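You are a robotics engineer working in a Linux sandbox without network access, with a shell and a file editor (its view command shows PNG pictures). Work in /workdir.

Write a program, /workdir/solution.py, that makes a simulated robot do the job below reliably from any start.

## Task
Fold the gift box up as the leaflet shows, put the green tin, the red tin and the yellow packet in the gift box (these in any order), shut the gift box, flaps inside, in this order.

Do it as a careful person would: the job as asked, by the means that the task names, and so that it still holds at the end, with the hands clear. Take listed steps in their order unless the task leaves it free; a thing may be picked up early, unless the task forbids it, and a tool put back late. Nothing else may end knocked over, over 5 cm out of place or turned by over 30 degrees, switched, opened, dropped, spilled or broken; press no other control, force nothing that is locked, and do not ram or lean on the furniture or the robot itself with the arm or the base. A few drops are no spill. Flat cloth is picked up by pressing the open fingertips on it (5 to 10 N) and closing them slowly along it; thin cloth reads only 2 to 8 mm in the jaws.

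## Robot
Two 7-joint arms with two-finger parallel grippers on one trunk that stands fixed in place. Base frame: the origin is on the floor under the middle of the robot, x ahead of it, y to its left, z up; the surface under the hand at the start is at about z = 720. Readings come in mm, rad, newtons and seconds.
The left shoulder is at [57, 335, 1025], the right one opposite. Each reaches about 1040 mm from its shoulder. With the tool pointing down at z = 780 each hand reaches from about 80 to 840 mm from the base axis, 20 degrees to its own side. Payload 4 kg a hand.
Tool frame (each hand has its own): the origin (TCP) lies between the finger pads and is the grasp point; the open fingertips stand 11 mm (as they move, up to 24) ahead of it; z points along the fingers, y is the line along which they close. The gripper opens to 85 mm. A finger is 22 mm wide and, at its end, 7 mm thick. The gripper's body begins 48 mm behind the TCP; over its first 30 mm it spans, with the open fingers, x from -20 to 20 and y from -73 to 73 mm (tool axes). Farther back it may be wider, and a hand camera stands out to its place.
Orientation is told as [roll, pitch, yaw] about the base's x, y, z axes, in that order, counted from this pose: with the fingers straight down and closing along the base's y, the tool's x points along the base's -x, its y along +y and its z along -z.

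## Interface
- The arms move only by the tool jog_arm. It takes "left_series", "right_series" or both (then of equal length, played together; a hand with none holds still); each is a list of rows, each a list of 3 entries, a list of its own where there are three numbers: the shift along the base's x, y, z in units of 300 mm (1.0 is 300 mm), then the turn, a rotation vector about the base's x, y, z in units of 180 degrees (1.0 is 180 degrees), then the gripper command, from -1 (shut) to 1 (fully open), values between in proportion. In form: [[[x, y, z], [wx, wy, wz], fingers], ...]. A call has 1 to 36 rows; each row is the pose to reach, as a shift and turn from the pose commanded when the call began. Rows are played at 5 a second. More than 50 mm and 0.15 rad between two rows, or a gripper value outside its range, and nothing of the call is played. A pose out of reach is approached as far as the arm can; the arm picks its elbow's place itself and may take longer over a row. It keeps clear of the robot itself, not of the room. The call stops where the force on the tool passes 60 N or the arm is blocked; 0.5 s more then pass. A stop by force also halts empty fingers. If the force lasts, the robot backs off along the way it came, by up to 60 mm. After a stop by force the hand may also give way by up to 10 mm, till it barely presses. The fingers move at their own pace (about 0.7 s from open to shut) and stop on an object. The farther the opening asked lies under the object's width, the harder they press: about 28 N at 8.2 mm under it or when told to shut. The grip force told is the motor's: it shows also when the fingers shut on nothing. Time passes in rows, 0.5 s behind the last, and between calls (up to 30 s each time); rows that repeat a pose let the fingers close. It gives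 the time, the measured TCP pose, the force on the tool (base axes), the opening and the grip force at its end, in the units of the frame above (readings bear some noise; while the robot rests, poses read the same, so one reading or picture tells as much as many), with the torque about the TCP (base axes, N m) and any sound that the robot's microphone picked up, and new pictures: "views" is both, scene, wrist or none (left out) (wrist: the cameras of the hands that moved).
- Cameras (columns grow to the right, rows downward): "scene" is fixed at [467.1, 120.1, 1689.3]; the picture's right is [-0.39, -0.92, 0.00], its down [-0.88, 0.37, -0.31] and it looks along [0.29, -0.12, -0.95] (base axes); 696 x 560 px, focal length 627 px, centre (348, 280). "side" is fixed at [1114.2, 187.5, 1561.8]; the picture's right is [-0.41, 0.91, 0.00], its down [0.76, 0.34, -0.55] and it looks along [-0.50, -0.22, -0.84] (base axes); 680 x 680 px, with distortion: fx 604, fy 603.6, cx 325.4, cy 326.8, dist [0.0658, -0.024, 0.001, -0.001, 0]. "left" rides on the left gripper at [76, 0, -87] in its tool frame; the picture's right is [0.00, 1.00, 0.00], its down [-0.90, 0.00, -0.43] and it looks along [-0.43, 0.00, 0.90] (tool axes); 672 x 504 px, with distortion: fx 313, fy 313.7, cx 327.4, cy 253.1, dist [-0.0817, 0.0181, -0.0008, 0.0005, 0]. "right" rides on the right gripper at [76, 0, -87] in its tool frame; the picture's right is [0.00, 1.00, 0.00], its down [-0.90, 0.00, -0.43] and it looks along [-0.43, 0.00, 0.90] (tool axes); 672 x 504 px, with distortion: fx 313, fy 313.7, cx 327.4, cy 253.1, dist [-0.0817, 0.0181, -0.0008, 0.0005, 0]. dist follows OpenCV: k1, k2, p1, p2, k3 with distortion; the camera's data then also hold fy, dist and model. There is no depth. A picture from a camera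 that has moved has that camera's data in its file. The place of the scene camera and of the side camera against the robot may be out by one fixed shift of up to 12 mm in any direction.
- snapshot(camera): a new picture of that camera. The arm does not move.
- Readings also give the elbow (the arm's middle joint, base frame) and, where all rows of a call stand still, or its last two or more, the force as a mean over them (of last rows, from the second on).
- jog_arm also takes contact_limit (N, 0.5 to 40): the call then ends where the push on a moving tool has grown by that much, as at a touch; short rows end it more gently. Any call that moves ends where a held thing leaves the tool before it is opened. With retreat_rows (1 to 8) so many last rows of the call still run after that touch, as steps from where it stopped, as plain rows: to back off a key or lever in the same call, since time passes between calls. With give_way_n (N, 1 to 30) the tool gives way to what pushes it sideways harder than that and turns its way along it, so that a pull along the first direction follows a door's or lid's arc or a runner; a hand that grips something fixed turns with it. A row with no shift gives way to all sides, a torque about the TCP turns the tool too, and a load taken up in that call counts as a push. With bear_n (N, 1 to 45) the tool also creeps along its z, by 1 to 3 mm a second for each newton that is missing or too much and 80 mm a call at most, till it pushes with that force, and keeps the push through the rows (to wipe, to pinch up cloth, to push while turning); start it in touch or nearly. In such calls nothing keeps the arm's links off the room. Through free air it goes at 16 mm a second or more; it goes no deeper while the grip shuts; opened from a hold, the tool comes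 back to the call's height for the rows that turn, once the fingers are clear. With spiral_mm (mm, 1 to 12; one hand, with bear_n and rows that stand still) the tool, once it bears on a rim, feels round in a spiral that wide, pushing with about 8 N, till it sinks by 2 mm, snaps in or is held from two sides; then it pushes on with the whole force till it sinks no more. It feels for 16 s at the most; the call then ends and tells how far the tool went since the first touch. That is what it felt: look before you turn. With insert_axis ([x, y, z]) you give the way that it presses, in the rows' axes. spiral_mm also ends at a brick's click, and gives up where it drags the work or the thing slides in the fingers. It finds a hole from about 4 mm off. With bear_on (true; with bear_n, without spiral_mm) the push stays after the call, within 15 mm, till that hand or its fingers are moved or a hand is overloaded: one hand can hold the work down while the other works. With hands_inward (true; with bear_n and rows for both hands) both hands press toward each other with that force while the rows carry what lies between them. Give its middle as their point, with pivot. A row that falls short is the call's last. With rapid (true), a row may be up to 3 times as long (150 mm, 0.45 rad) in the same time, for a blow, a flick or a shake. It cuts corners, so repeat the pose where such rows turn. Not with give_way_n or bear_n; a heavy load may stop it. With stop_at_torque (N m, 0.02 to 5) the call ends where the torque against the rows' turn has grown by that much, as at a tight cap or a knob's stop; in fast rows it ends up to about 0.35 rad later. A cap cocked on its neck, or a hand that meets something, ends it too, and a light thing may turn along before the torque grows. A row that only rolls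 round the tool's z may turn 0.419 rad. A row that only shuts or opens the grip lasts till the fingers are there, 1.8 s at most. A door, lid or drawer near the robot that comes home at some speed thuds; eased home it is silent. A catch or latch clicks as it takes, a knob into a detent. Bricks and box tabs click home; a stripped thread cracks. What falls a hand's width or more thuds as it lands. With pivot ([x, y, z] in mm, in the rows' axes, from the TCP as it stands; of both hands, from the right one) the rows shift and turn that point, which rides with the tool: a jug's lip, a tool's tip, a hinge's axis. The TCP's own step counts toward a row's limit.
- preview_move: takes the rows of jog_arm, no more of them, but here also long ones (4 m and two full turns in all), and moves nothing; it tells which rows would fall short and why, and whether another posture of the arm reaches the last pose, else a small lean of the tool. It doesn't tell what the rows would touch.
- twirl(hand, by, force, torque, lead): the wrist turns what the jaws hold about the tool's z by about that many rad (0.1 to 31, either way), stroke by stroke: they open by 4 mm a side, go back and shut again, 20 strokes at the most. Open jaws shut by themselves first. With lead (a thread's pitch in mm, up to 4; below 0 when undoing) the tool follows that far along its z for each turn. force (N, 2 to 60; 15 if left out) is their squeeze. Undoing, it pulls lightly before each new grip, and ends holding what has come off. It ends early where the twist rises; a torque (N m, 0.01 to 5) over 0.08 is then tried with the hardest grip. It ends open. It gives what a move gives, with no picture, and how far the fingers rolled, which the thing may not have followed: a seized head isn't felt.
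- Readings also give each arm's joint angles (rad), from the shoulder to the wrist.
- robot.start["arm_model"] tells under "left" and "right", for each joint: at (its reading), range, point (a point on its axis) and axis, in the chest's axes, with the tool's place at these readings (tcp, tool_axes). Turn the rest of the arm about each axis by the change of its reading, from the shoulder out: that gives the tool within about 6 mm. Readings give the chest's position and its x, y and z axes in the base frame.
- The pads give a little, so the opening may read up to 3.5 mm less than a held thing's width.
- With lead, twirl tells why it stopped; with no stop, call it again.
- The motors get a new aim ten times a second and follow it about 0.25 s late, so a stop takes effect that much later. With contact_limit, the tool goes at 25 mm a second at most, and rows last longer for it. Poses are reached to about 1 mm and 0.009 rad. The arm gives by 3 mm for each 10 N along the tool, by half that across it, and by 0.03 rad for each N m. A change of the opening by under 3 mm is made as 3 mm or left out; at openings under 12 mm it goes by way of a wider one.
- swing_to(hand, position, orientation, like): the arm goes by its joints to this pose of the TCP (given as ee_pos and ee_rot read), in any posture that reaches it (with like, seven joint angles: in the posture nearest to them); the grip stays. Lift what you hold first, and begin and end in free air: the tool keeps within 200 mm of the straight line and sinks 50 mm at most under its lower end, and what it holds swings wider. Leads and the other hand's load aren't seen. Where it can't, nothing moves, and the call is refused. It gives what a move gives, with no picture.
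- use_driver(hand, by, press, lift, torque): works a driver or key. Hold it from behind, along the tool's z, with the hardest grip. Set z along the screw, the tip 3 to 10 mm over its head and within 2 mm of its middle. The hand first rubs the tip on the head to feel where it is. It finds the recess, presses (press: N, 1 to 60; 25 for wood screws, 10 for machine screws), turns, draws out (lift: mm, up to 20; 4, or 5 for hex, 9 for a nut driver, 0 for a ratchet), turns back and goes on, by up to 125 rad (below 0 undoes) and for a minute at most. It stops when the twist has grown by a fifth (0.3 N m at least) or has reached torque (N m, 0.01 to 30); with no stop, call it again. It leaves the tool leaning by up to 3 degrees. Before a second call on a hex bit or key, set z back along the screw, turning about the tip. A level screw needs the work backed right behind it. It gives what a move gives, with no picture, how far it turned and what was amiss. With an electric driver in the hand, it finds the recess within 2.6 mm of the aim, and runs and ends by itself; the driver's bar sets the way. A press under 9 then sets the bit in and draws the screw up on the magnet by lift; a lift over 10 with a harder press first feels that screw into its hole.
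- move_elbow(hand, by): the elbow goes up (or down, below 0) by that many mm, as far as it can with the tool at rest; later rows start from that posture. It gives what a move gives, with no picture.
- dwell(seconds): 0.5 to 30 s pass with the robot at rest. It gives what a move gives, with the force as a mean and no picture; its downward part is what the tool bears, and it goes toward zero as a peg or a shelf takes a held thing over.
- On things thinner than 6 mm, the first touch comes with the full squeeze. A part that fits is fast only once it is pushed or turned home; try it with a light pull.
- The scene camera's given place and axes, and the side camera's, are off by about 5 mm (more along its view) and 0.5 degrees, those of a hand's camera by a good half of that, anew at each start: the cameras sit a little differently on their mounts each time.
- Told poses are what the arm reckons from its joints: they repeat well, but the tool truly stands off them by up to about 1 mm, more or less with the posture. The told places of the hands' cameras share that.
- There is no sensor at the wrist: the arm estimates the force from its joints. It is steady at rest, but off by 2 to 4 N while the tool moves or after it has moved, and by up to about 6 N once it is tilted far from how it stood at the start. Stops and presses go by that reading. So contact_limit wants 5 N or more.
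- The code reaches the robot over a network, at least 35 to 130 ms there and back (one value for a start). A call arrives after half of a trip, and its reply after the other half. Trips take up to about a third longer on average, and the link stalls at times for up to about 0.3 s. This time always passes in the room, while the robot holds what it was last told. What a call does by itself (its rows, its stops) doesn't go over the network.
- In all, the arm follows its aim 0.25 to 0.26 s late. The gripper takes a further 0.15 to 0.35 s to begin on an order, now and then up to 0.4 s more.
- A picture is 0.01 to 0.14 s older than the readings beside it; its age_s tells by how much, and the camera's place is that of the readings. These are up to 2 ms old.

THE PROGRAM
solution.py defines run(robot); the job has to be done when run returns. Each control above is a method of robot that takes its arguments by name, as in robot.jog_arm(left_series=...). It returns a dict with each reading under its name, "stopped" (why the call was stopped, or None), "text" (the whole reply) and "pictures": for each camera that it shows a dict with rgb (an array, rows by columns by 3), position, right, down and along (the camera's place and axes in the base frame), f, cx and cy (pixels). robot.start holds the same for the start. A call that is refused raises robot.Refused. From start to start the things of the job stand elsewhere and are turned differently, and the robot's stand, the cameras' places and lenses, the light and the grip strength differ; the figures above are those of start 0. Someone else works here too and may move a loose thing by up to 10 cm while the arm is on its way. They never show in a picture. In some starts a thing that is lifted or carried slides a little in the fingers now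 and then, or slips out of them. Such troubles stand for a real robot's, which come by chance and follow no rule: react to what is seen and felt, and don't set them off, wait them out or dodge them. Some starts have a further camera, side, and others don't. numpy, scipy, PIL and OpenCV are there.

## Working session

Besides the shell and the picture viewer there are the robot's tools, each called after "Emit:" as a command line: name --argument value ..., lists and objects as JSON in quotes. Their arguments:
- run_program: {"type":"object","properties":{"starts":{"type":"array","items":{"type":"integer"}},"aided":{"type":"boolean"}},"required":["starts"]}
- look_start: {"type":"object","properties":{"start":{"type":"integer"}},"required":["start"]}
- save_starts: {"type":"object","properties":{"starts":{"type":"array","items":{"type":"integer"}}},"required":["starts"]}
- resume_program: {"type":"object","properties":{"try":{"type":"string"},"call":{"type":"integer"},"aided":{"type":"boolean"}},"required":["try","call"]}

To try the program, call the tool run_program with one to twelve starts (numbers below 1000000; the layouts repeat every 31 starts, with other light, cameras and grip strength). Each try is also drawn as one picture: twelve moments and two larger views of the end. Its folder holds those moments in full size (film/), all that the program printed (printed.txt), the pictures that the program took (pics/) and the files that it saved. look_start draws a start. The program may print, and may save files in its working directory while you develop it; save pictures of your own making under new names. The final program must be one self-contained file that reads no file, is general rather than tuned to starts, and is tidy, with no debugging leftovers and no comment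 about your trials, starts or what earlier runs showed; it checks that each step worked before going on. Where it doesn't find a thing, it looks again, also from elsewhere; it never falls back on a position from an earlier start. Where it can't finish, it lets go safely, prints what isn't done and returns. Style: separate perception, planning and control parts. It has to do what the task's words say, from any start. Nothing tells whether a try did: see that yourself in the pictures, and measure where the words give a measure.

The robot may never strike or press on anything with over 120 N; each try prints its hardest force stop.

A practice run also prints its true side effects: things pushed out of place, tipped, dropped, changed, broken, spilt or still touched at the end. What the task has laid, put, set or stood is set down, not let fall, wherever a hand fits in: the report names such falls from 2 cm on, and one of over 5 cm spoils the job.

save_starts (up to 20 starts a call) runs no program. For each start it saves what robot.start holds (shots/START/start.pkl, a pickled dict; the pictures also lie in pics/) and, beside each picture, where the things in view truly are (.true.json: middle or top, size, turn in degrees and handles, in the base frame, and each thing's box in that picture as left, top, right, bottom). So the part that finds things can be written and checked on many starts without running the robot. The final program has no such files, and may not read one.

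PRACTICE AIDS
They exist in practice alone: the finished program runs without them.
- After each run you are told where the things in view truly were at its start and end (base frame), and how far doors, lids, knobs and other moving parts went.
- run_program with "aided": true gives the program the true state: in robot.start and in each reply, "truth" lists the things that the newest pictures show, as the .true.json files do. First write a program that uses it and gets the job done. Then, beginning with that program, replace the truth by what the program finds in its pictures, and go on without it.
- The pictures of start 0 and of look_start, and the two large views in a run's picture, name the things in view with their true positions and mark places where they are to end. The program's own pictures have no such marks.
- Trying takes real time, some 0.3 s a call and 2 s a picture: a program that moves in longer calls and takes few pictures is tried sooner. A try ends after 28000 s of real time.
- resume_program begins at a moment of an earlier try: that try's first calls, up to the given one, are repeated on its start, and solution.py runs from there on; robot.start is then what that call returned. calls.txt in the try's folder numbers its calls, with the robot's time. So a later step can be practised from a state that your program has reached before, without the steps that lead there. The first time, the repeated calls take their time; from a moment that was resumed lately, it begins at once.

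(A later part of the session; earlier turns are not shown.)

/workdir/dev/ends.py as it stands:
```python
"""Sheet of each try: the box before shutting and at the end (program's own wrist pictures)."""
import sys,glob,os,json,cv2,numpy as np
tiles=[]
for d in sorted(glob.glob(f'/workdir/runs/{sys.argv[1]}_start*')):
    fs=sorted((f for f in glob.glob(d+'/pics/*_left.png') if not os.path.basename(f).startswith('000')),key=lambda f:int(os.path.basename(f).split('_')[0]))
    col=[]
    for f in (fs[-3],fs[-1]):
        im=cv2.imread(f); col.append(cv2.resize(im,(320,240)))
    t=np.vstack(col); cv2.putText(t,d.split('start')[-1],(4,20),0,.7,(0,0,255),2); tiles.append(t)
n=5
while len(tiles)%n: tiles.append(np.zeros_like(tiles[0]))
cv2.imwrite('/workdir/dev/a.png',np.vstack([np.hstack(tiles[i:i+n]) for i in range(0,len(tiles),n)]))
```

View /workdir/dev/a.png

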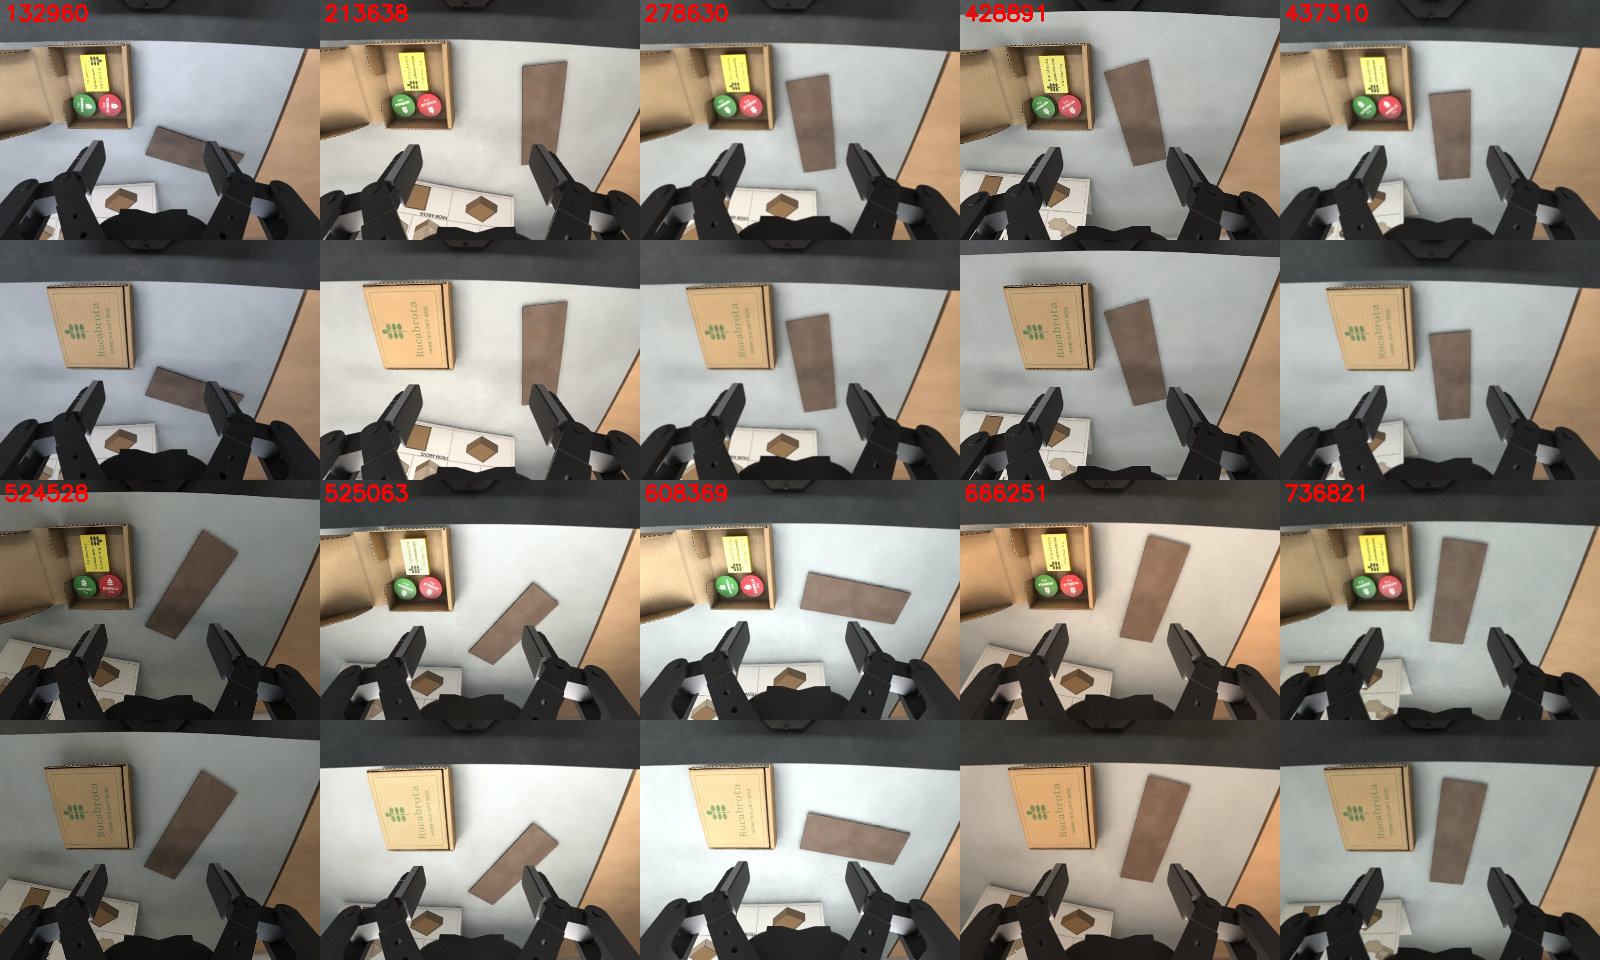

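View /workdir/runs/070_start608369/film.png

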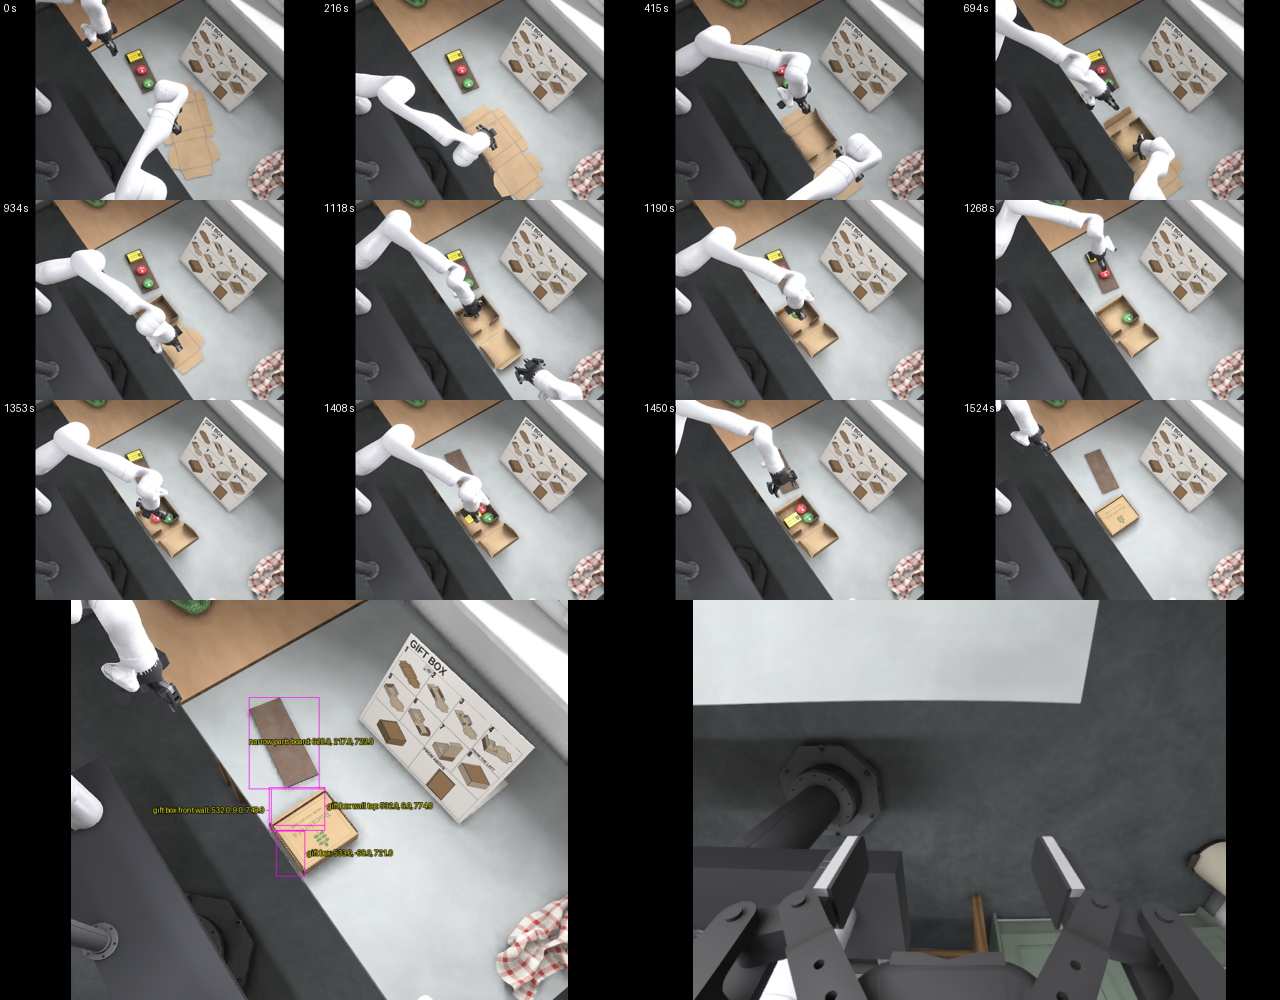

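Emit:
run_program --starts '[646121,458572,973028,432803,752800,424116,160513,141157,313885]'

```text
start 646121: the program ran to its end; ended at 1460 s after 671 calls; force stops 0; side effects: none; picture: runs/071_start646121/film.png
truly, at the start (base frame, mm): gift box middle [572.0, -220.0, 721.0], turned -171.0 degrees; green tin middle [598.0, 138.0, 735.0], turned 87.0 degrees; gift box inside top [572.0, -222.0, 723.0], turned -171.0 degrees; red tin middle [693.0, 134.0, 735.0], turned 87.0 degrees; yellow packet middle [793.0, 129.0, 735.0], turned 87.0 degrees; gift box back wall middle [589.0, -322.0, 721.0], turned to -0.0 degrees (shut 90.0, open 0.0); gift box right side middle [460.0, -238.0, 721.0], turned to -0.0 degrees (shut 90.0, open 0.0); gift box left side middle [684.0, -202.0, 721.0], turned to -0.0 degrees (shut 90.0, open 0.0); gift box right back ear middle [477.0, -340.0, 721.0], turned to 0.0 degrees (shut 90.0, open 0.0); gift box left back ear middle [700.0, -303.0, 721.0], turned to 0.0 degrees (shut 90.0, open 0.0); gift box front wall middle [556.0, -118.0, 721.0], turned to -0.0 degrees (shut 90.0, open 0.0); gift box lid middle [604.0, -419.0, 721.0], turned to 0.0 degrees (shut 90.0, open 0.0); gift box wall top middle [551.0, -89.0, 721.0], turned to -0.0 degrees (shut 90.0, open 0.0); gift box right front ear middle [444.0, -137.0, 721.0], turned to -0.0 degrees (shut 90.0, open 0.0); gift box left front ear middle [667.0, -101.0, 721.0], turned to -0.0 degrees (shut 90.0, open 0.0); gift box right lid wing middle [504.0, -439.0, 721.0], turned to 0.0 degrees (shut 90.0, open 0.0)
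truly, at the end (base frame, mm): gift box middle [485.0, -67.0, 721.0], turned -180.0 degrees; gift box wall top middle [485.0, 7.0, 774.0], turned to 94.0 degrees (shut 90.0, open 0.0); gift box front wall middle [485.0, 10.0, 748.0], turned to 89.5 degrees (shut 90.0, open 0.0); gift box inner wall middle [485.0, 3.0, 748.0], turned to 85.2 degrees (shut 90.0, open 0.0); gift box lid flap middle [485.0, -2.0, 750.0], turned to 86.5 degrees (shut 90.0, open 0.0)
truly, parts that move: gift box back wall turns from 90 (shut) to 0 (open) degrees: -0 at the start, -1.2 to 90.5 on the way, 87.7 at the end; gift box right side turns from 90 (shut) to 0 (open) degrees: -0 at the start, -0 to 148 on the way, 89.8 at the end; gift box left side turns from 90 (shut) to 0 (open) degrees: -0 at the start, -0 to 148.7 on the way, 89.8 at the end; gift box right back ear turns from 90 (shut) to 0 (open) degrees: 0 at the start, -33.2 to 150.9 on the way, 89.5 at the end; gift box left back ear turns from 90 (shut) to 0 (open) degrees: 0 at the start, -36.1 to 149.5 on the way, 89.5 at the end; gift box front wall turns from 90 (shut) to 0 (open) degrees: -0 at the start, -0 to 90.5 on the way, 89.5 at the end; gift box lid turns from 90 (shut) to 0 (open) degrees: 0 at the start, -0.4 to 93.2 on the way, 93.2 at the end; gift box wall top turns from 90 (shut) to 0 (open) degrees: -0 at the start, -0.1 to 110.9 on the way, 94 at the end

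start 458572: the program ran to its end; ended at 1401 s after 657 calls; force stops 0; side effects: none; picture: runs/071_start458572/film.png
truly, at the start (base frame, mm): gift box middle [595.0, -168.0, 721.0], turned -174.0 degrees; green tin middle [486.0, 196.0, 735.0], turned 88.0 degrees; gift box inside top [595.0, -169.0, 723.0], turned -174.0 degrees; red tin middle [581.0, 193.0, 735.0], turned 88.0 degrees; yellow packet middle [681.0, 190.0, 735.0], turned 88.0 degrees; gift box right side middle [482.0, -180.0, 721.0], turned to -0.0 degrees (shut 90.0, open 0.0); gift box right back ear middle [493.0, -282.0, 721.0], turned to 0.0 degrees (shut 90.0, open 0.0); gift box back wall middle [606.0, -270.0, 721.0], turned to -0.0 degrees (shut 90.0, open 0.0); gift box right front ear middle [471.0, -78.0, 721.0], turned to -0.0 degrees (shut 90.0, open 0.0); gift box right lid wing middle [515.0, -382.0, 721.0], turned to 0.0 degrees (shut 90.0, open 0.0); narrow parts board middle [586.0, 193.0, 723.0], turned 88.0 degrees; gift box front wall middle [584.0, -65.0, 721.0], turned to -0.0 degrees (shut 90.0, open 0.0); gift box lid middle [616.0, -368.0, 721.0], turned to 0.0 degrees (shut 90.0, open 0.0); gift box wall top middle [581.0, -35.0, 721.0], turned to -0.0 degrees (shut 90.0, open 0.0); gift box left side middle [707.0, -156.0, 721.0], turned to -0.0 degrees (shut 90.0, open 0.0); gift box left back ear middle [718.0, -257.0, 721.0], turned to 0.0 degrees (shut 90.0, open 0.0)
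truly, at the end (base frame, mm): gift box middle [534.0, -70.0, 721.0], turned 180.0 degrees; narrow parts board middle [586.0, 193.0, 723.0], turned 88.0 degrees; gift box wall top middle [534.0, 4.0, 774.0], turned to 94.0 degrees (shut 90.0, open 0.0); gift box front wall middle [534.0, 7.0, 748.0], turned to 89.5 degrees (shut 90.0, open 0.0)
truly, parts that move: gift box right side turns from 90 (shut) to 0 (open) degrees: -0 at the start, -0 to 148.1 on the way, 89.7 at the end; gift box right back ear turns from 90 (shut) to 0 (open) degrees: 0 at the start, -33.4 to 150.7 on the way, 89.5 at the end; gift box back wall turns from 90 (shut) to 0 (open) degrees: -0 at the start, -0.7 to 90.5 on the way, 87.7 at the end; gift box right front ear turns from 90 (shut) to 0 (open) degrees: -0 at the start, -33.5 to 148.6 on the way, 89.6 at the end; gift box right lid wing turns from 90 (shut) to 0 (open) degrees: 0 at the start, -0.6 to 164.5 on the way, 97.9 at the end; gift box front wall turns from 90 (shut) to 0 (open) degrees: -0 at the start, -0 to 90.5 on the way, 89.5 at the end; gift box lid turns from 90 (shut) to 0 (open) degrees: 0 at the start, -0.4 to 93.1 on the way, 93.1 at the end; gift box wall top turns from 90 (shut) to 0 (open) degrees: -0 at the start, -0 to 113.8 on the way, 94 at the end

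start 973028: the program ran to its end; ended at 1408 s after 678 calls; force stops 0; side effects: none; picture: runs/071_start973028/film.png
truly, at the start (base frame, mm): gift box middle [633.0, -46.0, 721.0], turned -161.0 degrees; green tin middle [710.0, 205.0, 735.0], turned 84.0 degrees; gift box inside top [634.0, -47.0, 723.0], turned -161.0 degrees; red tin middle [805.0, 195.0, 735.0], turned 84.0 degrees; yellow packet middle [904.0, 185.0, 735.0], turned 84.0 degrees; gift box right side middle [526.0, -83.0, 721.0], turned to -0.0 degrees (shut 90.0, open 0.0); gift box right back ear middle [560.0, -180.0, 721.0], turned to 0.0 degrees (shut 90.0, open 0.0); gift box right front ear middle [493.0, 14.0, 721.0], turned to -0.0 degrees (shut 90.0, open 0.0); gift box back wall middle [667.0, -143.0, 721.0], turned to -0.0 degrees (shut 90.0, open 0.0); gift box right lid wing middle [604.0, -272.0, 721.0], turned to 0.0 degrees (shut 90.0, open 0.0); gift box front wall middle [599.0, 52.0, 721.0], turned to -0.0 degrees (shut 90.0, open 0.0); gift box wall top middle [589.0, 80.0, 721.0], turned to -0.0 degrees (shut 90.0, open 0.0); gift box lid middle [700.0, -236.0, 721.0], turned to 0.0 degrees (shut 90.0, open 0.0); gift box inner wall middle [580.0, 108.0, 721.0], turned to -0.0 degrees (shut 90.0, open 0.0); gift box left side middle [740.0, -8.0, 721.0], turned to -0.0 degrees (shut 90.0, open 0.0); gift box left back ear middle [774.0, -105.0, 721.0], turned to 0.0 degrees (shut 90.0, open 0.0)
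truly, at the end (base frame, mm): gift box middle [585.0, -67.0, 721.0], turned -179.0 degrees
truly, parts that move: gift box right side turns from 90 (shut) to 0 (open) degrees: -0 at the start, -0 to 151.1 on the way, 89.9 at the end; gift box right back ear turns from 90 (shut) to 0 (open) degrees: 0 at the start, -45.9 to 150.5 on the way, 89.5 at the end; gift box right front ear turns from 90 (shut) to 0 (open) degrees: -0 at the start, -46 to 149.8 on the way, 89.6 at the end; gift box back wall turns from 90 (shut) to 0 (open) degrees: -0 at the start, -1.1 to 90.5 on the way, 87.7 at the end; gift box right lid wing turns from 90 (shut) to 0 (open) degrees: 0 at the start, -1 to 156.7 on the way, 93.3 at the end; gift box front wall turns from 90 (shut) to 0 (open) degrees: -0 at the start, -0 to 90.4 on the way, 89.5 at the end; gift box wall top turns from 90 (shut) to 0 (open) degrees: -0 at the start, -0 to 113.6 on the way, 91.6 at the end; gift box lid turns from 90 (shut) to 0 (open) degrees: 0 at the start, -0.3 to 93 on the way, 93 at the end

start 432803: the program ran to its end; ended at 1495 s after 649 calls; force stops 0; side effects: none; picture: runs/071_start432803/film.png
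truly, at the start (base frame, mm): gift box middle [593.0, -228.0, 721.0], turned 165.0 degrees; green tin middle [837.0, 119.0, 735.0], turned -83.0 degrees; gift box inside top [592.0, -229.0, 723.0], turned 165.0 degrees; red tin middle [743.0, 108.0, 735.0], turned -83.0 degrees; yellow packet middle [644.0, 95.0, 735.0], turned -83.0 degrees; gift box back wall middle [567.0, -328.0, 721.0], turned to -0.0 degrees (shut 90.0, open 0.0); gift box right back ear middle [457.0, -298.0, 721.0], turned to 0.0 degrees (shut 90.0, open 0.0); gift box lid middle [542.0, -422.0, 721.0], turned to -0.0 degrees (shut 90.0, open 0.0); gift box right lid wing middle [442.0, -400.0, 721.0], turned to 0.0 degrees (shut 90.0, open 0.0); gift box right side middle [483.0, -199.0, 721.0], turned to -0.0 degrees (shut 90.0, open 0.0); gift box left back ear middle [676.0, -355.0, 721.0], turned to 0.0 degrees (shut 90.0, open 0.0); gift box left lid wing middle [640.0, -451.0, 721.0], turned to 0.0 degrees (shut 90.0, open 0.0); gift box left side middle [702.0, -256.0, 721.0], turned to -0.0 degrees (shut 90.0, open 0.0); gift box lid flap middle [518.0, -513.0, 721.0], turned to 0.0 degrees (shut 90.0, open 0.0); gift box front wall middle [619.0, -128.0, 721.0], turned to -0.0 degrees (shut 90.0, open 0.0); gift box right front ear middle [509.0, -100.0, 721.0], turned to -0.0 degrees (shut 90.0, open 0.0)
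truly, at the end (base frame, mm): gift box middle [533.0, -68.0, 721.0], turned -180.0 degrees; gift box wall top middle [533.0, 5.0, 774.0], turned to 93.7 degrees (shut 90.0, open 0.0); gift box front wall middle [533.0, 9.0, 748.0], turned to 89.5 degrees (shut 90.0, open 0.0)
truly, parts that move: gift box back wall turns from 90 (shut) to 0 (open) degrees: -0 at the start, -1.3 to 90.5 on the way, 87.7 at the end; gift box right back ear turns from 90 (shut) to 0 (open) degrees: 0 at the start, -47.1 to 150.4 on the way, 89.5 at the end; gift box lid turns from 90 (shut) to 0 (open) degrees: -0 at the start, -0.4 to 93.4 on the way, 93.4 at the end; gift box right lid wing turns from 90 (shut) to 0 (open) degrees: 0 at the start, -1.9 to 164.7 on the way, 98 at the end; gift box right side turns from 90 (shut) to 0 (open) degrees: -0 at the start, -0 to 151.5 on the way, 89.9 at the end; gift box left back ear turns from 90 (shut) to 0 (open) degrees: 0 at the start, -28.3 to 150.7 on the way, 89.5 at the end; gift box left lid wing turns from 90 (shut) to 0 (open) degrees: 0 at the start, 0 to 160.3 on the way, 95.4 at the end; gift box left side turns from 90 (shut) to 0 (open) degrees: -0 at the start, -0 to 147 on the way, 89.7 at the end

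start 752800: the program ran to its end; ended at 1434 s after 680 calls; force stops 0; side effects: none; picture: runs/071_start752800/film.png
truly, at the start (base frame, mm): gift box middle [545.0, -75.0, 721.0], turned 169.0 degrees; green tin middle [609.0, 232.0, 735.0], turned 68.0 degrees; gift box inside top [545.0, -77.0, 723.0], turned 169.0 degrees; red tin middle [697.0, 196.0, 735.0], turned 68.0 degrees; yellow packet middle [789.0, 158.0, 735.0], turned 68.0 degrees; gift box back wall middle [525.0, -176.0, 721.0], turned to -0.0 degrees (shut 90.0, open 0.0); gift box lid middle [507.0, -272.0, 721.0], turned to -0.0 degrees (shut 90.0, open 0.0); gift box right back ear middle [414.0, -154.0, 721.0], turned to 0.0 degrees (shut 90.0, open 0.0); gift box left back ear middle [636.0, -197.0, 721.0], turned to 0.0 degrees (shut 90.0, open 0.0); gift box right lid wing middle [406.0, -256.0, 721.0], turned to 0.0 degrees (shut 90.0, open 0.0); gift box right side middle [434.0, -53.0, 721.0], turned to -0.0 degrees (shut 90.0, open 0.0); gift box left lid wing middle [606.0, -295.0, 721.0], turned to 0.0 degrees (shut 90.0, open 0.0); gift box left side middle [656.0, -96.0, 721.0], turned to -0.0 degrees (shut 90.0, open 0.0); gift box lid flap middle [489.0, -364.0, 721.0], turned to 0.0 degrees (shut 90.0, open 0.0); gift box front wall middle [565.0, 27.0, 721.0], turned to -0.0 degrees (shut 90.0, open 0.0); gift box inner wall middle [576.0, 85.0, 721.0], turned to -0.0 degrees (shut 90.0, open 0.0)
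truly, at the end (base frame, mm): gift box middle [485.0, -66.0, 721.0], turned -179.0 degrees; gift box wall top middle [483.0, 7.0, 774.0], turned to 94.8 degrees (shut 90.0, open 0.0); gift box front wall middle [483.0, 11.0, 748.0], turned to 89.5 degrees (shut 90.0, open 0.0); gift box inner wall middle [483.0, 3.0, 748.0], turned to 84.5 degrees (shut 90.0, open 0.0); gift box lid flap middle [483.0, -1.0, 752.0], turned to 87.1 degrees (shut 90.0, open 0.0); narrow parts board middle [702.0, 194.0, 723.0], turned 68.0 degrees
truly, parts that move: gift box back wall turns from 90 (shut) to 0 (open) degrees: -0 at the start, -1.4 to 90.5 on the way, 87.7 at the end; gift box lid turns from 90 (shut) to 0 (open) degrees: -0 at the start, -0.4 to 92.6 on the way, 92.6 at the end; gift box right back ear turns from 90 (shut) to 0 (open) degrees: 0 at the start, -38.6 to 150.9 on the way, 89.5 at the end; gift box left back ear turns from 90 (shut) to 0 (open) degrees: 0 at the start, -43.9 to 150.8 on the way, 89.5 at the end; gift box right lid wing turns from 90 (shut) to 0 (open) degrees: 0 at the start, 0 to 166.7 on the way, 99.2 at the end; gift box right side turns from 90 (shut) to 0 (open) degrees: -0 at the start, -0 to 149.3 on the way, 89.8 at the end; gift box left lid wing turns from 90 (shut) to 0 (open) degrees: 0 at the start, 0 to 160.3 on the way, 95.5 at the end; gift box left side turns from 90 (shut) to 0 (open) degrees: -0 at the start, -0 to 150.6 on the way, 89.8 at the end

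start 424116: the program ran to its end; ended at 1468 s after 654 calls; force stops 0; side effects: none; picture: runs/071_start424116/film.png
truly, at the start (base frame, mm): gift box middle [664.0, -76.0, 721.0], turned 144.0 degrees; green tin middle [773.0, 210.0, 735.0], turned -84.0 degrees; gift box inside top [663.0, -78.0, 723.0], turned 144.0 degrees; red tin middle [679.0, 200.0, 735.0], turned -84.0 degrees; yellow packet middle [579.0, 189.0, 735.0], turned -84.0 degrees; gift box right lid wing middle [462.0, -182.0, 721.0], turned to 0.0 degrees (shut 90.0, open 0.0); gift box lid middle [546.0, -239.0, 721.0], turned to -0.0 degrees (shut 90.0, open 0.0); gift box right back ear middle [513.0, -93.0, 721.0], turned to 0.0 degrees (shut 90.0, open 0.0); gift box back wall middle [604.0, -160.0, 721.0], turned to -0.0 degrees (shut 90.0, open 0.0); gift box lid flap middle [491.0, -315.0, 721.0], turned to 0.0 degrees (shut 90.0, open 0.0); gift box left lid wing middle [627.0, -302.0, 721.0], turned to 0.0 degrees (shut 90.0, open 0.0); gift box right side middle [573.0, -10.0, 721.0], turned to 0.0 degrees (shut 90.0, open 0.0); gift box left back ear middle [696.0, -226.0, 721.0], turned to 0.0 degrees (shut 90.0, open 0.0); gift box left side middle [756.0, -143.0, 721.0], turned to -0.0 degrees (shut 90.0, open 0.0); gift box right front ear middle [633.0, 73.0, 721.0], turned to -0.0 degrees (shut 90.0, open 0.0); gift box front wall middle [725.0, 7.0, 721.0], turned to -0.0 degrees (shut 90.0, open 0.0)
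truly, at the end (base frame, mm): gift box middle [582.0, -66.0, 721.0], turned -179.0 degrees; narrow parts board middle [674.0, 199.0, 723.0], turned -84.0 degrees
truly, parts that move: gift box right lid wing turns from 90 (shut) to 0 (open) degrees: 0 at the start, -0.3 to 159.7 on the way, 94.9 at the end; gift box lid turns from 90 (shut) to 0 (open) degrees: -0 at the start, -0.4 to 93.2 on the way, 93.2 at the end; gift box right back ear turns from 90 (shut) to 0 (open) degrees: 0 at the start, -40.4 to 151 on the way, 89.5 at the end; gift box back wall turns from 90 (shut) to 0 (open) degrees: -0 at the start, -0.6 to 90.5 on the way, 87.7 at the end; gift box lid flap turns from 90 (shut) to 0 (open) degrees: 0 at the start, 0 to 107.6 on the way, 86.6 at the end; gift box left lid wing turns from 90 (shut) to 0 (open) degrees: 0 at the start, 0 to 165.9 on the way, 98.7 at the end; gift box right side turns from 90 (shut) to 0 (open) degrees: 0 at the start, 0 to 149.7 on the way, 89.7 at the end; gift box left back ear turns from 90 (shut) to 0 (open) degrees: 0 at the start, -27.9 to 149.9 on the way, 89.5 at the end

start 160513: the program ran to its end; ended at 1408 s after 649 calls; force stops 0; side effects: none; picture: runs/071_start160513/film.png
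truly, at the start (base frame, mm): gift box middle [486.0, -70.0, 721.0], turned 175.0 degrees; green tin middle [678.0, 298.0, 735.0], turned -55.0 degrees; gift box inside top [486.0, -72.0, 723.0], turned 175.0 degrees; red tin middle [600.0, 244.0, 735.0], turned -55.0 degrees; yellow packet middle [518.0, 187.0, 735.0], turned -55.0 degrees; gift box back wall middle [477.0, -173.0, 721.0], turned to -0.0 degrees (shut 90.0, open 0.0); gift box right back ear middle [365.0, -162.0, 721.0], turned to 0.0 degrees (shut 90.0, open 0.0); gift box right side middle [374.0, -60.0, 721.0], turned to -0.0 degrees (shut 90.0, open 0.0); narrow parts board middle [596.0, 241.0, 723.0], turned -55.0 degrees; gift box lid middle [468.0, -271.0, 721.0], turned to 0.0 degrees (shut 90.0, open 0.0); gift box right lid wing middle [366.0, -265.0, 721.0], turned to 0.0 degrees (shut 90.0, open 0.0); gift box left back ear middle [590.0, -183.0, 721.0], turned to 0.0 degrees (shut 90.0, open 0.0); gift box left side middle [599.0, -81.0, 721.0], turned to -0.0 degrees (shut 90.0, open 0.0); gift box front wall middle [496.0, 32.0, 721.0], turned to -0.0 degrees (shut 90.0, open 0.0); gift box right front ear middle [383.0, 42.0, 721.0], turned to -0.0 degrees (shut 90.0, open 0.0); gift box inner wall middle [501.0, 91.0, 721.0], turned to -0.0 degrees (shut 90.0, open 0.0)
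truly, at the end (base frame, mm): gift box middle [487.0, -67.0, 721.0], turned -180.0 degrees; narrow parts board middle [596.0, 241.0, 723.0], turned -55.0 degrees; gift box wall top middle [487.0, 6.0, 774.0], turned to 94.3 degrees (shut 90.0, open 0.0); gift box front wall middle [487.0, 10.0, 748.0], turned to 89.5 degrees (shut 90.0, open 0.0); gift box inner wall middle [487.0, 3.0, 748.0], turned to 84.9 degrees (shut 90.0, open 0.0); gift box lid flap middle [487.0, -2.0, 749.0], turned to 86.3 degrees (shut 90.0, open 0.0); tea towel middle [747.0, -629.0, 734.0], its own corners [[623.0, -591.0, 721.0], [610.0, -713.0, 721.0], [886.0, -726.0, 721.0], [900.0, -583.0, 721.0]], 44% lying open
truly, parts that move: gift box back wall turns from 90 (shut) to 0 (open) degrees: -0 at the start, -1.4 to 90.5 on the way, 87.7 at the end; gift box right back ear turns from 90 (shut) to 0 (open) degrees: 0 at the start, -41.8 to 150.5 on the way, 89.5 at the end; gift box right side turns from 90 (shut) to 0 (open) degrees: -0 at the start, -0 to 150.1 on the way, 89.9 at the end; gift box lid turns from 90 (shut) to 0 (open) degrees: 0 at the start, -0.4 to 93.5 on the way, 93.5 at the end; gift box right lid wing turns from 90 (shut) to 0 (open) degrees: 0 at the start, 0 to 165.2 on the way, 98.3 at the end; gift box left back ear turns from 90 (shut) to 0 (open) degrees: 0 at the start, -37.2 to 150 on the way, 89.5 at the end; gift box left side turns from 90 (shut) to 0 (open) degrees: -0 at the start, -0 to 149 on the way, 89.8 at the end; gift box front wall turns from 90 (shut) to 0 (open) degrees: -0 at the start, -0 to 90.5 on the way, 89.5 at the end

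start 141157: the program ran to its end; ended at 1381 s after 653 calls; force stops 0; side effects: none; picture: runs/071_start141157/film.png
truly, at the start (base frame, mm): gift box middle [603.0, -38.0, 721.0], turned 179.0 degrees; green tin middle [857.0, 225.0, 735.0], turned -103.0 degrees; gift box inside top [603.0, -39.0, 723.0], turned 179.0 degrees; red tin middle [764.0, 246.0, 735.0], turned -103.0 degrees; yellow packet middle [667.0, 269.0, 735.0], turned -103.0 degrees; gift box right back ear middle [488.0, -137.0, 721.0], turned to 0.0 degrees (shut 90.0, open 0.0); gift box right side middle [490.0, -35.0, 721.0], turned to -0.0 degrees (shut 90.0, open 0.0); gift box back wall middle [601.0, -141.0, 721.0], turned to -0.0 degrees (shut 90.0, open 0.0); gift box right lid wing middle [496.0, -239.0, 721.0], turned to 0.0 degrees (shut 90.0, open 0.0); gift box right front ear middle [493.0, 68.0, 721.0], turned to -0.0 degrees (shut 90.0, open 0.0); gift box lid middle [598.0, -239.0, 721.0], turned to 0.0 degrees (shut 90.0, open 0.0); gift box front wall middle [606.0, 66.0, 721.0], turned to -0.0 degrees (shut 90.0, open 0.0); gift box left back ear middle [714.0, -143.0, 721.0], turned to 0.0 degrees (shut 90.0, open 0.0); gift box left side middle [716.0, -40.0, 721.0], turned to -0.0 degrees (shut 90.0, open 0.0); gift box wall top middle [606.0, 96.0, 721.0], turned to -0.0 degrees (shut 90.0, open 0.0); gift box inner wall middle [607.0, 125.0, 721.0], turned to -0.0 degrees (shut 90.0, open 0.0)
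truly, at the end (base frame, mm): gift box middle [536.0, -66.0, 721.0], turned -179.0 degrees; gift box wall top middle [535.0, 7.0, 774.0], turned to 94.3 degrees (shut 90.0, open 0.0); gift box front wall middle [535.0, 10.0, 748.0], turned to 89.5 degrees (shut 90.0, open 0.0)
truly, parts that move: gift box right back ear turns from 90 (shut) to 0 (open) degrees: 0 at the start, -45.9 to 151.4 on the way, 89.5 at the end; gift box right side turns from 90 (shut) to 0 (open) degrees: -0 at the start, -0 to 151.1 on the way, 90.4 at the end; gift box back wall turns from 90 (shut) to 0 (open) degrees: -0 at the start, -1.5 to 90.5 on the way, 87.7 at the end; gift box right lid wing turns from 90 (shut) to 0 (open) degrees: 0 at the start, -0.4 to 163 on the way, 97.1 at the end; gift box right front ear turns from 90 (shut) to 0 (open) degrees: -0 at the start, -46 to 149.7 on the way, 89.6 at the end; gift box lid turns from 90 (shut) to 0 (open) degrees: 0 at the start, -0.4 to 93.2 on the way, 93.2 at the end; gift box front wall turns from 90 (shut) to 0 (open) degrees: -0 at the start, -0 to 90.5 on the way, 89.5 at the end; gift box left back ear turns from 90 (shut) to 0 (open) degrees: 0 at the start, -27.9 to 150.2 on the way, 89.5 at the end

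start 313885: the program ran to its end; ended at 1445 s after 653 calls; force stops 0; side effects: none; picture: runs/071_start313885/film.png
truly, at the start (base frame, mm): gift box middle [636.0, -271.0, 721.0], turned 142.0 degrees; green tin middle [773.0, 86.0, 735.0], turned -92.0 degrees; gift box inside top [635.0, -272.0, 723.0], turned 142.0 degrees; red tin middle [678.0, 89.0, 735.0], turned -92.0 degrees; yellow packet middle [578.0, 93.0, 735.0], turned -92.0 degrees; gift box back wall middle [573.0, -352.0, 721.0], turned to -0.0 degrees (shut 90.0, open 0.0); gift box right back ear middle [484.0, -282.0, 721.0], turned to 0.0 degrees (shut 90.0, open 0.0); gift box right side middle [547.0, -201.0, 721.0], turned to 0.0 degrees (shut 90.0, open 0.0); gift box lid middle [513.0, -429.0, 721.0], turned to -0.0 degrees (shut 90.0, open 0.0); gift box right lid wing middle [430.0, -369.0, 721.0], turned to -0.0 degrees (shut 90.0, open 0.0); gift box front wall middle [700.0, -189.0, 721.0], turned to -0.0 degrees (shut 90.0, open 0.0); gift box right front ear middle [610.0, -120.0, 721.0], turned to -0.0 degrees (shut 90.0, open 0.0); gift box left back ear middle [663.0, -421.0, 721.0], turned to 0.0 degrees (shut 90.0, open 0.0); gift box left side middle [726.0, -340.0, 721.0], turned to -0.0 degrees (shut 90.0, open 0.0); gift box wall top middle [718.0, -165.0, 721.0], turned to -0.0 degrees (shut 90.0, open 0.0); narrow parts board middle [673.0, 90.0, 723.0], turned -92.0 degrees
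truly, at the end (base frame, mm): gift box middle [581.0, -78.0, 721.0], turned -180.0 degrees
truly, parts that move: gift box back wall turns from 90 (shut) to 0 (open) degrees: -0 at the start, -0.7 to 90.5 on the way, 87.7 at the end; gift box right back ear turns from 90 (shut) to 0 (open) degrees: 0 at the start, -30.7 to 150.5 on the way, 89.5 at the end; gift box right side turns from 90 (shut) to 0 (open) degrees: 0 at the start, 0 to 147.5 on the way, 89.7 at the end; gift box lid turns from 90 (shut) to 0 (open) degrees: -0 at the start, -0.4 to 93.3 on the way, 93.3 at the end; gift box right lid wing turns from 90 (shut) to 0 (open) degrees: -0 at the start, -0.8 to 159.5 on the way, 95 at the end; gift box front wall turns from 90 (shut) to 0 (open) degrees: -0 at the start, -0 to 90.5 on the way, 89.5 at the end; gift box right front ear turns from 90 (shut) to 0 (open) degrees: -0 at the start, -30.8 to 148.2 on the way, 89.6 at the end; gift box left back ear turns from 90 (shut) to 0 (open) degrees: 0 at the start, -27.9 to 149.8 on the way, 89.5 at the end
```

```bash
cd /workdir; grep . runs/071_*/printed.txt; python dev/ends.py 071; cmp final.py solution.py && cmp solution.py runs/071_start313885/solution.py && echo same; grep -n "open(\|import \|pickle\|truth\|print(" solution.py; awk 'length>120' solution.py | wc -l; python -m pyflakes solution.py 2>&1 | head
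```

```text
same
2:import re
3:from itertools import chain, product
5:import cv2
6:import numpy as np
7:from scipy.spatial.distance import cdist
8:from scipy.spatial.transform import Rotation
2007:                print(f"While trying to {what}: {trouble}")
2064:        print(f"Stopped: {trouble}. Not done: {', '.join(name for name, _ in stages)}.")
0
python3.13: No module named pyflakes
```

View /workdir/dev/a.png

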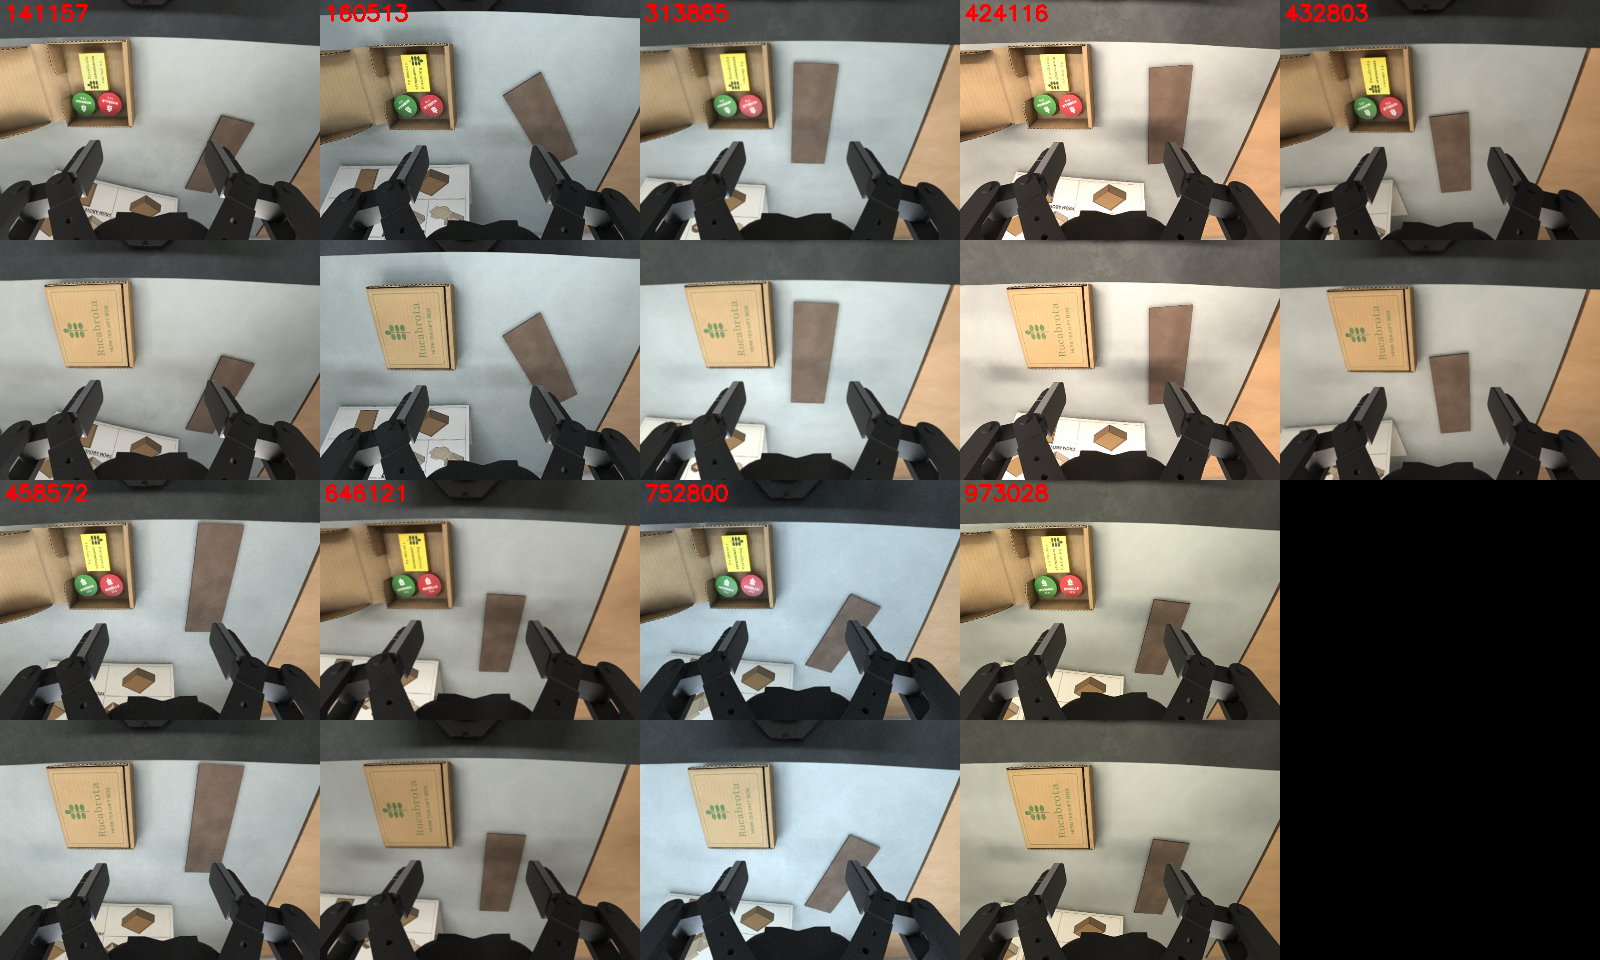

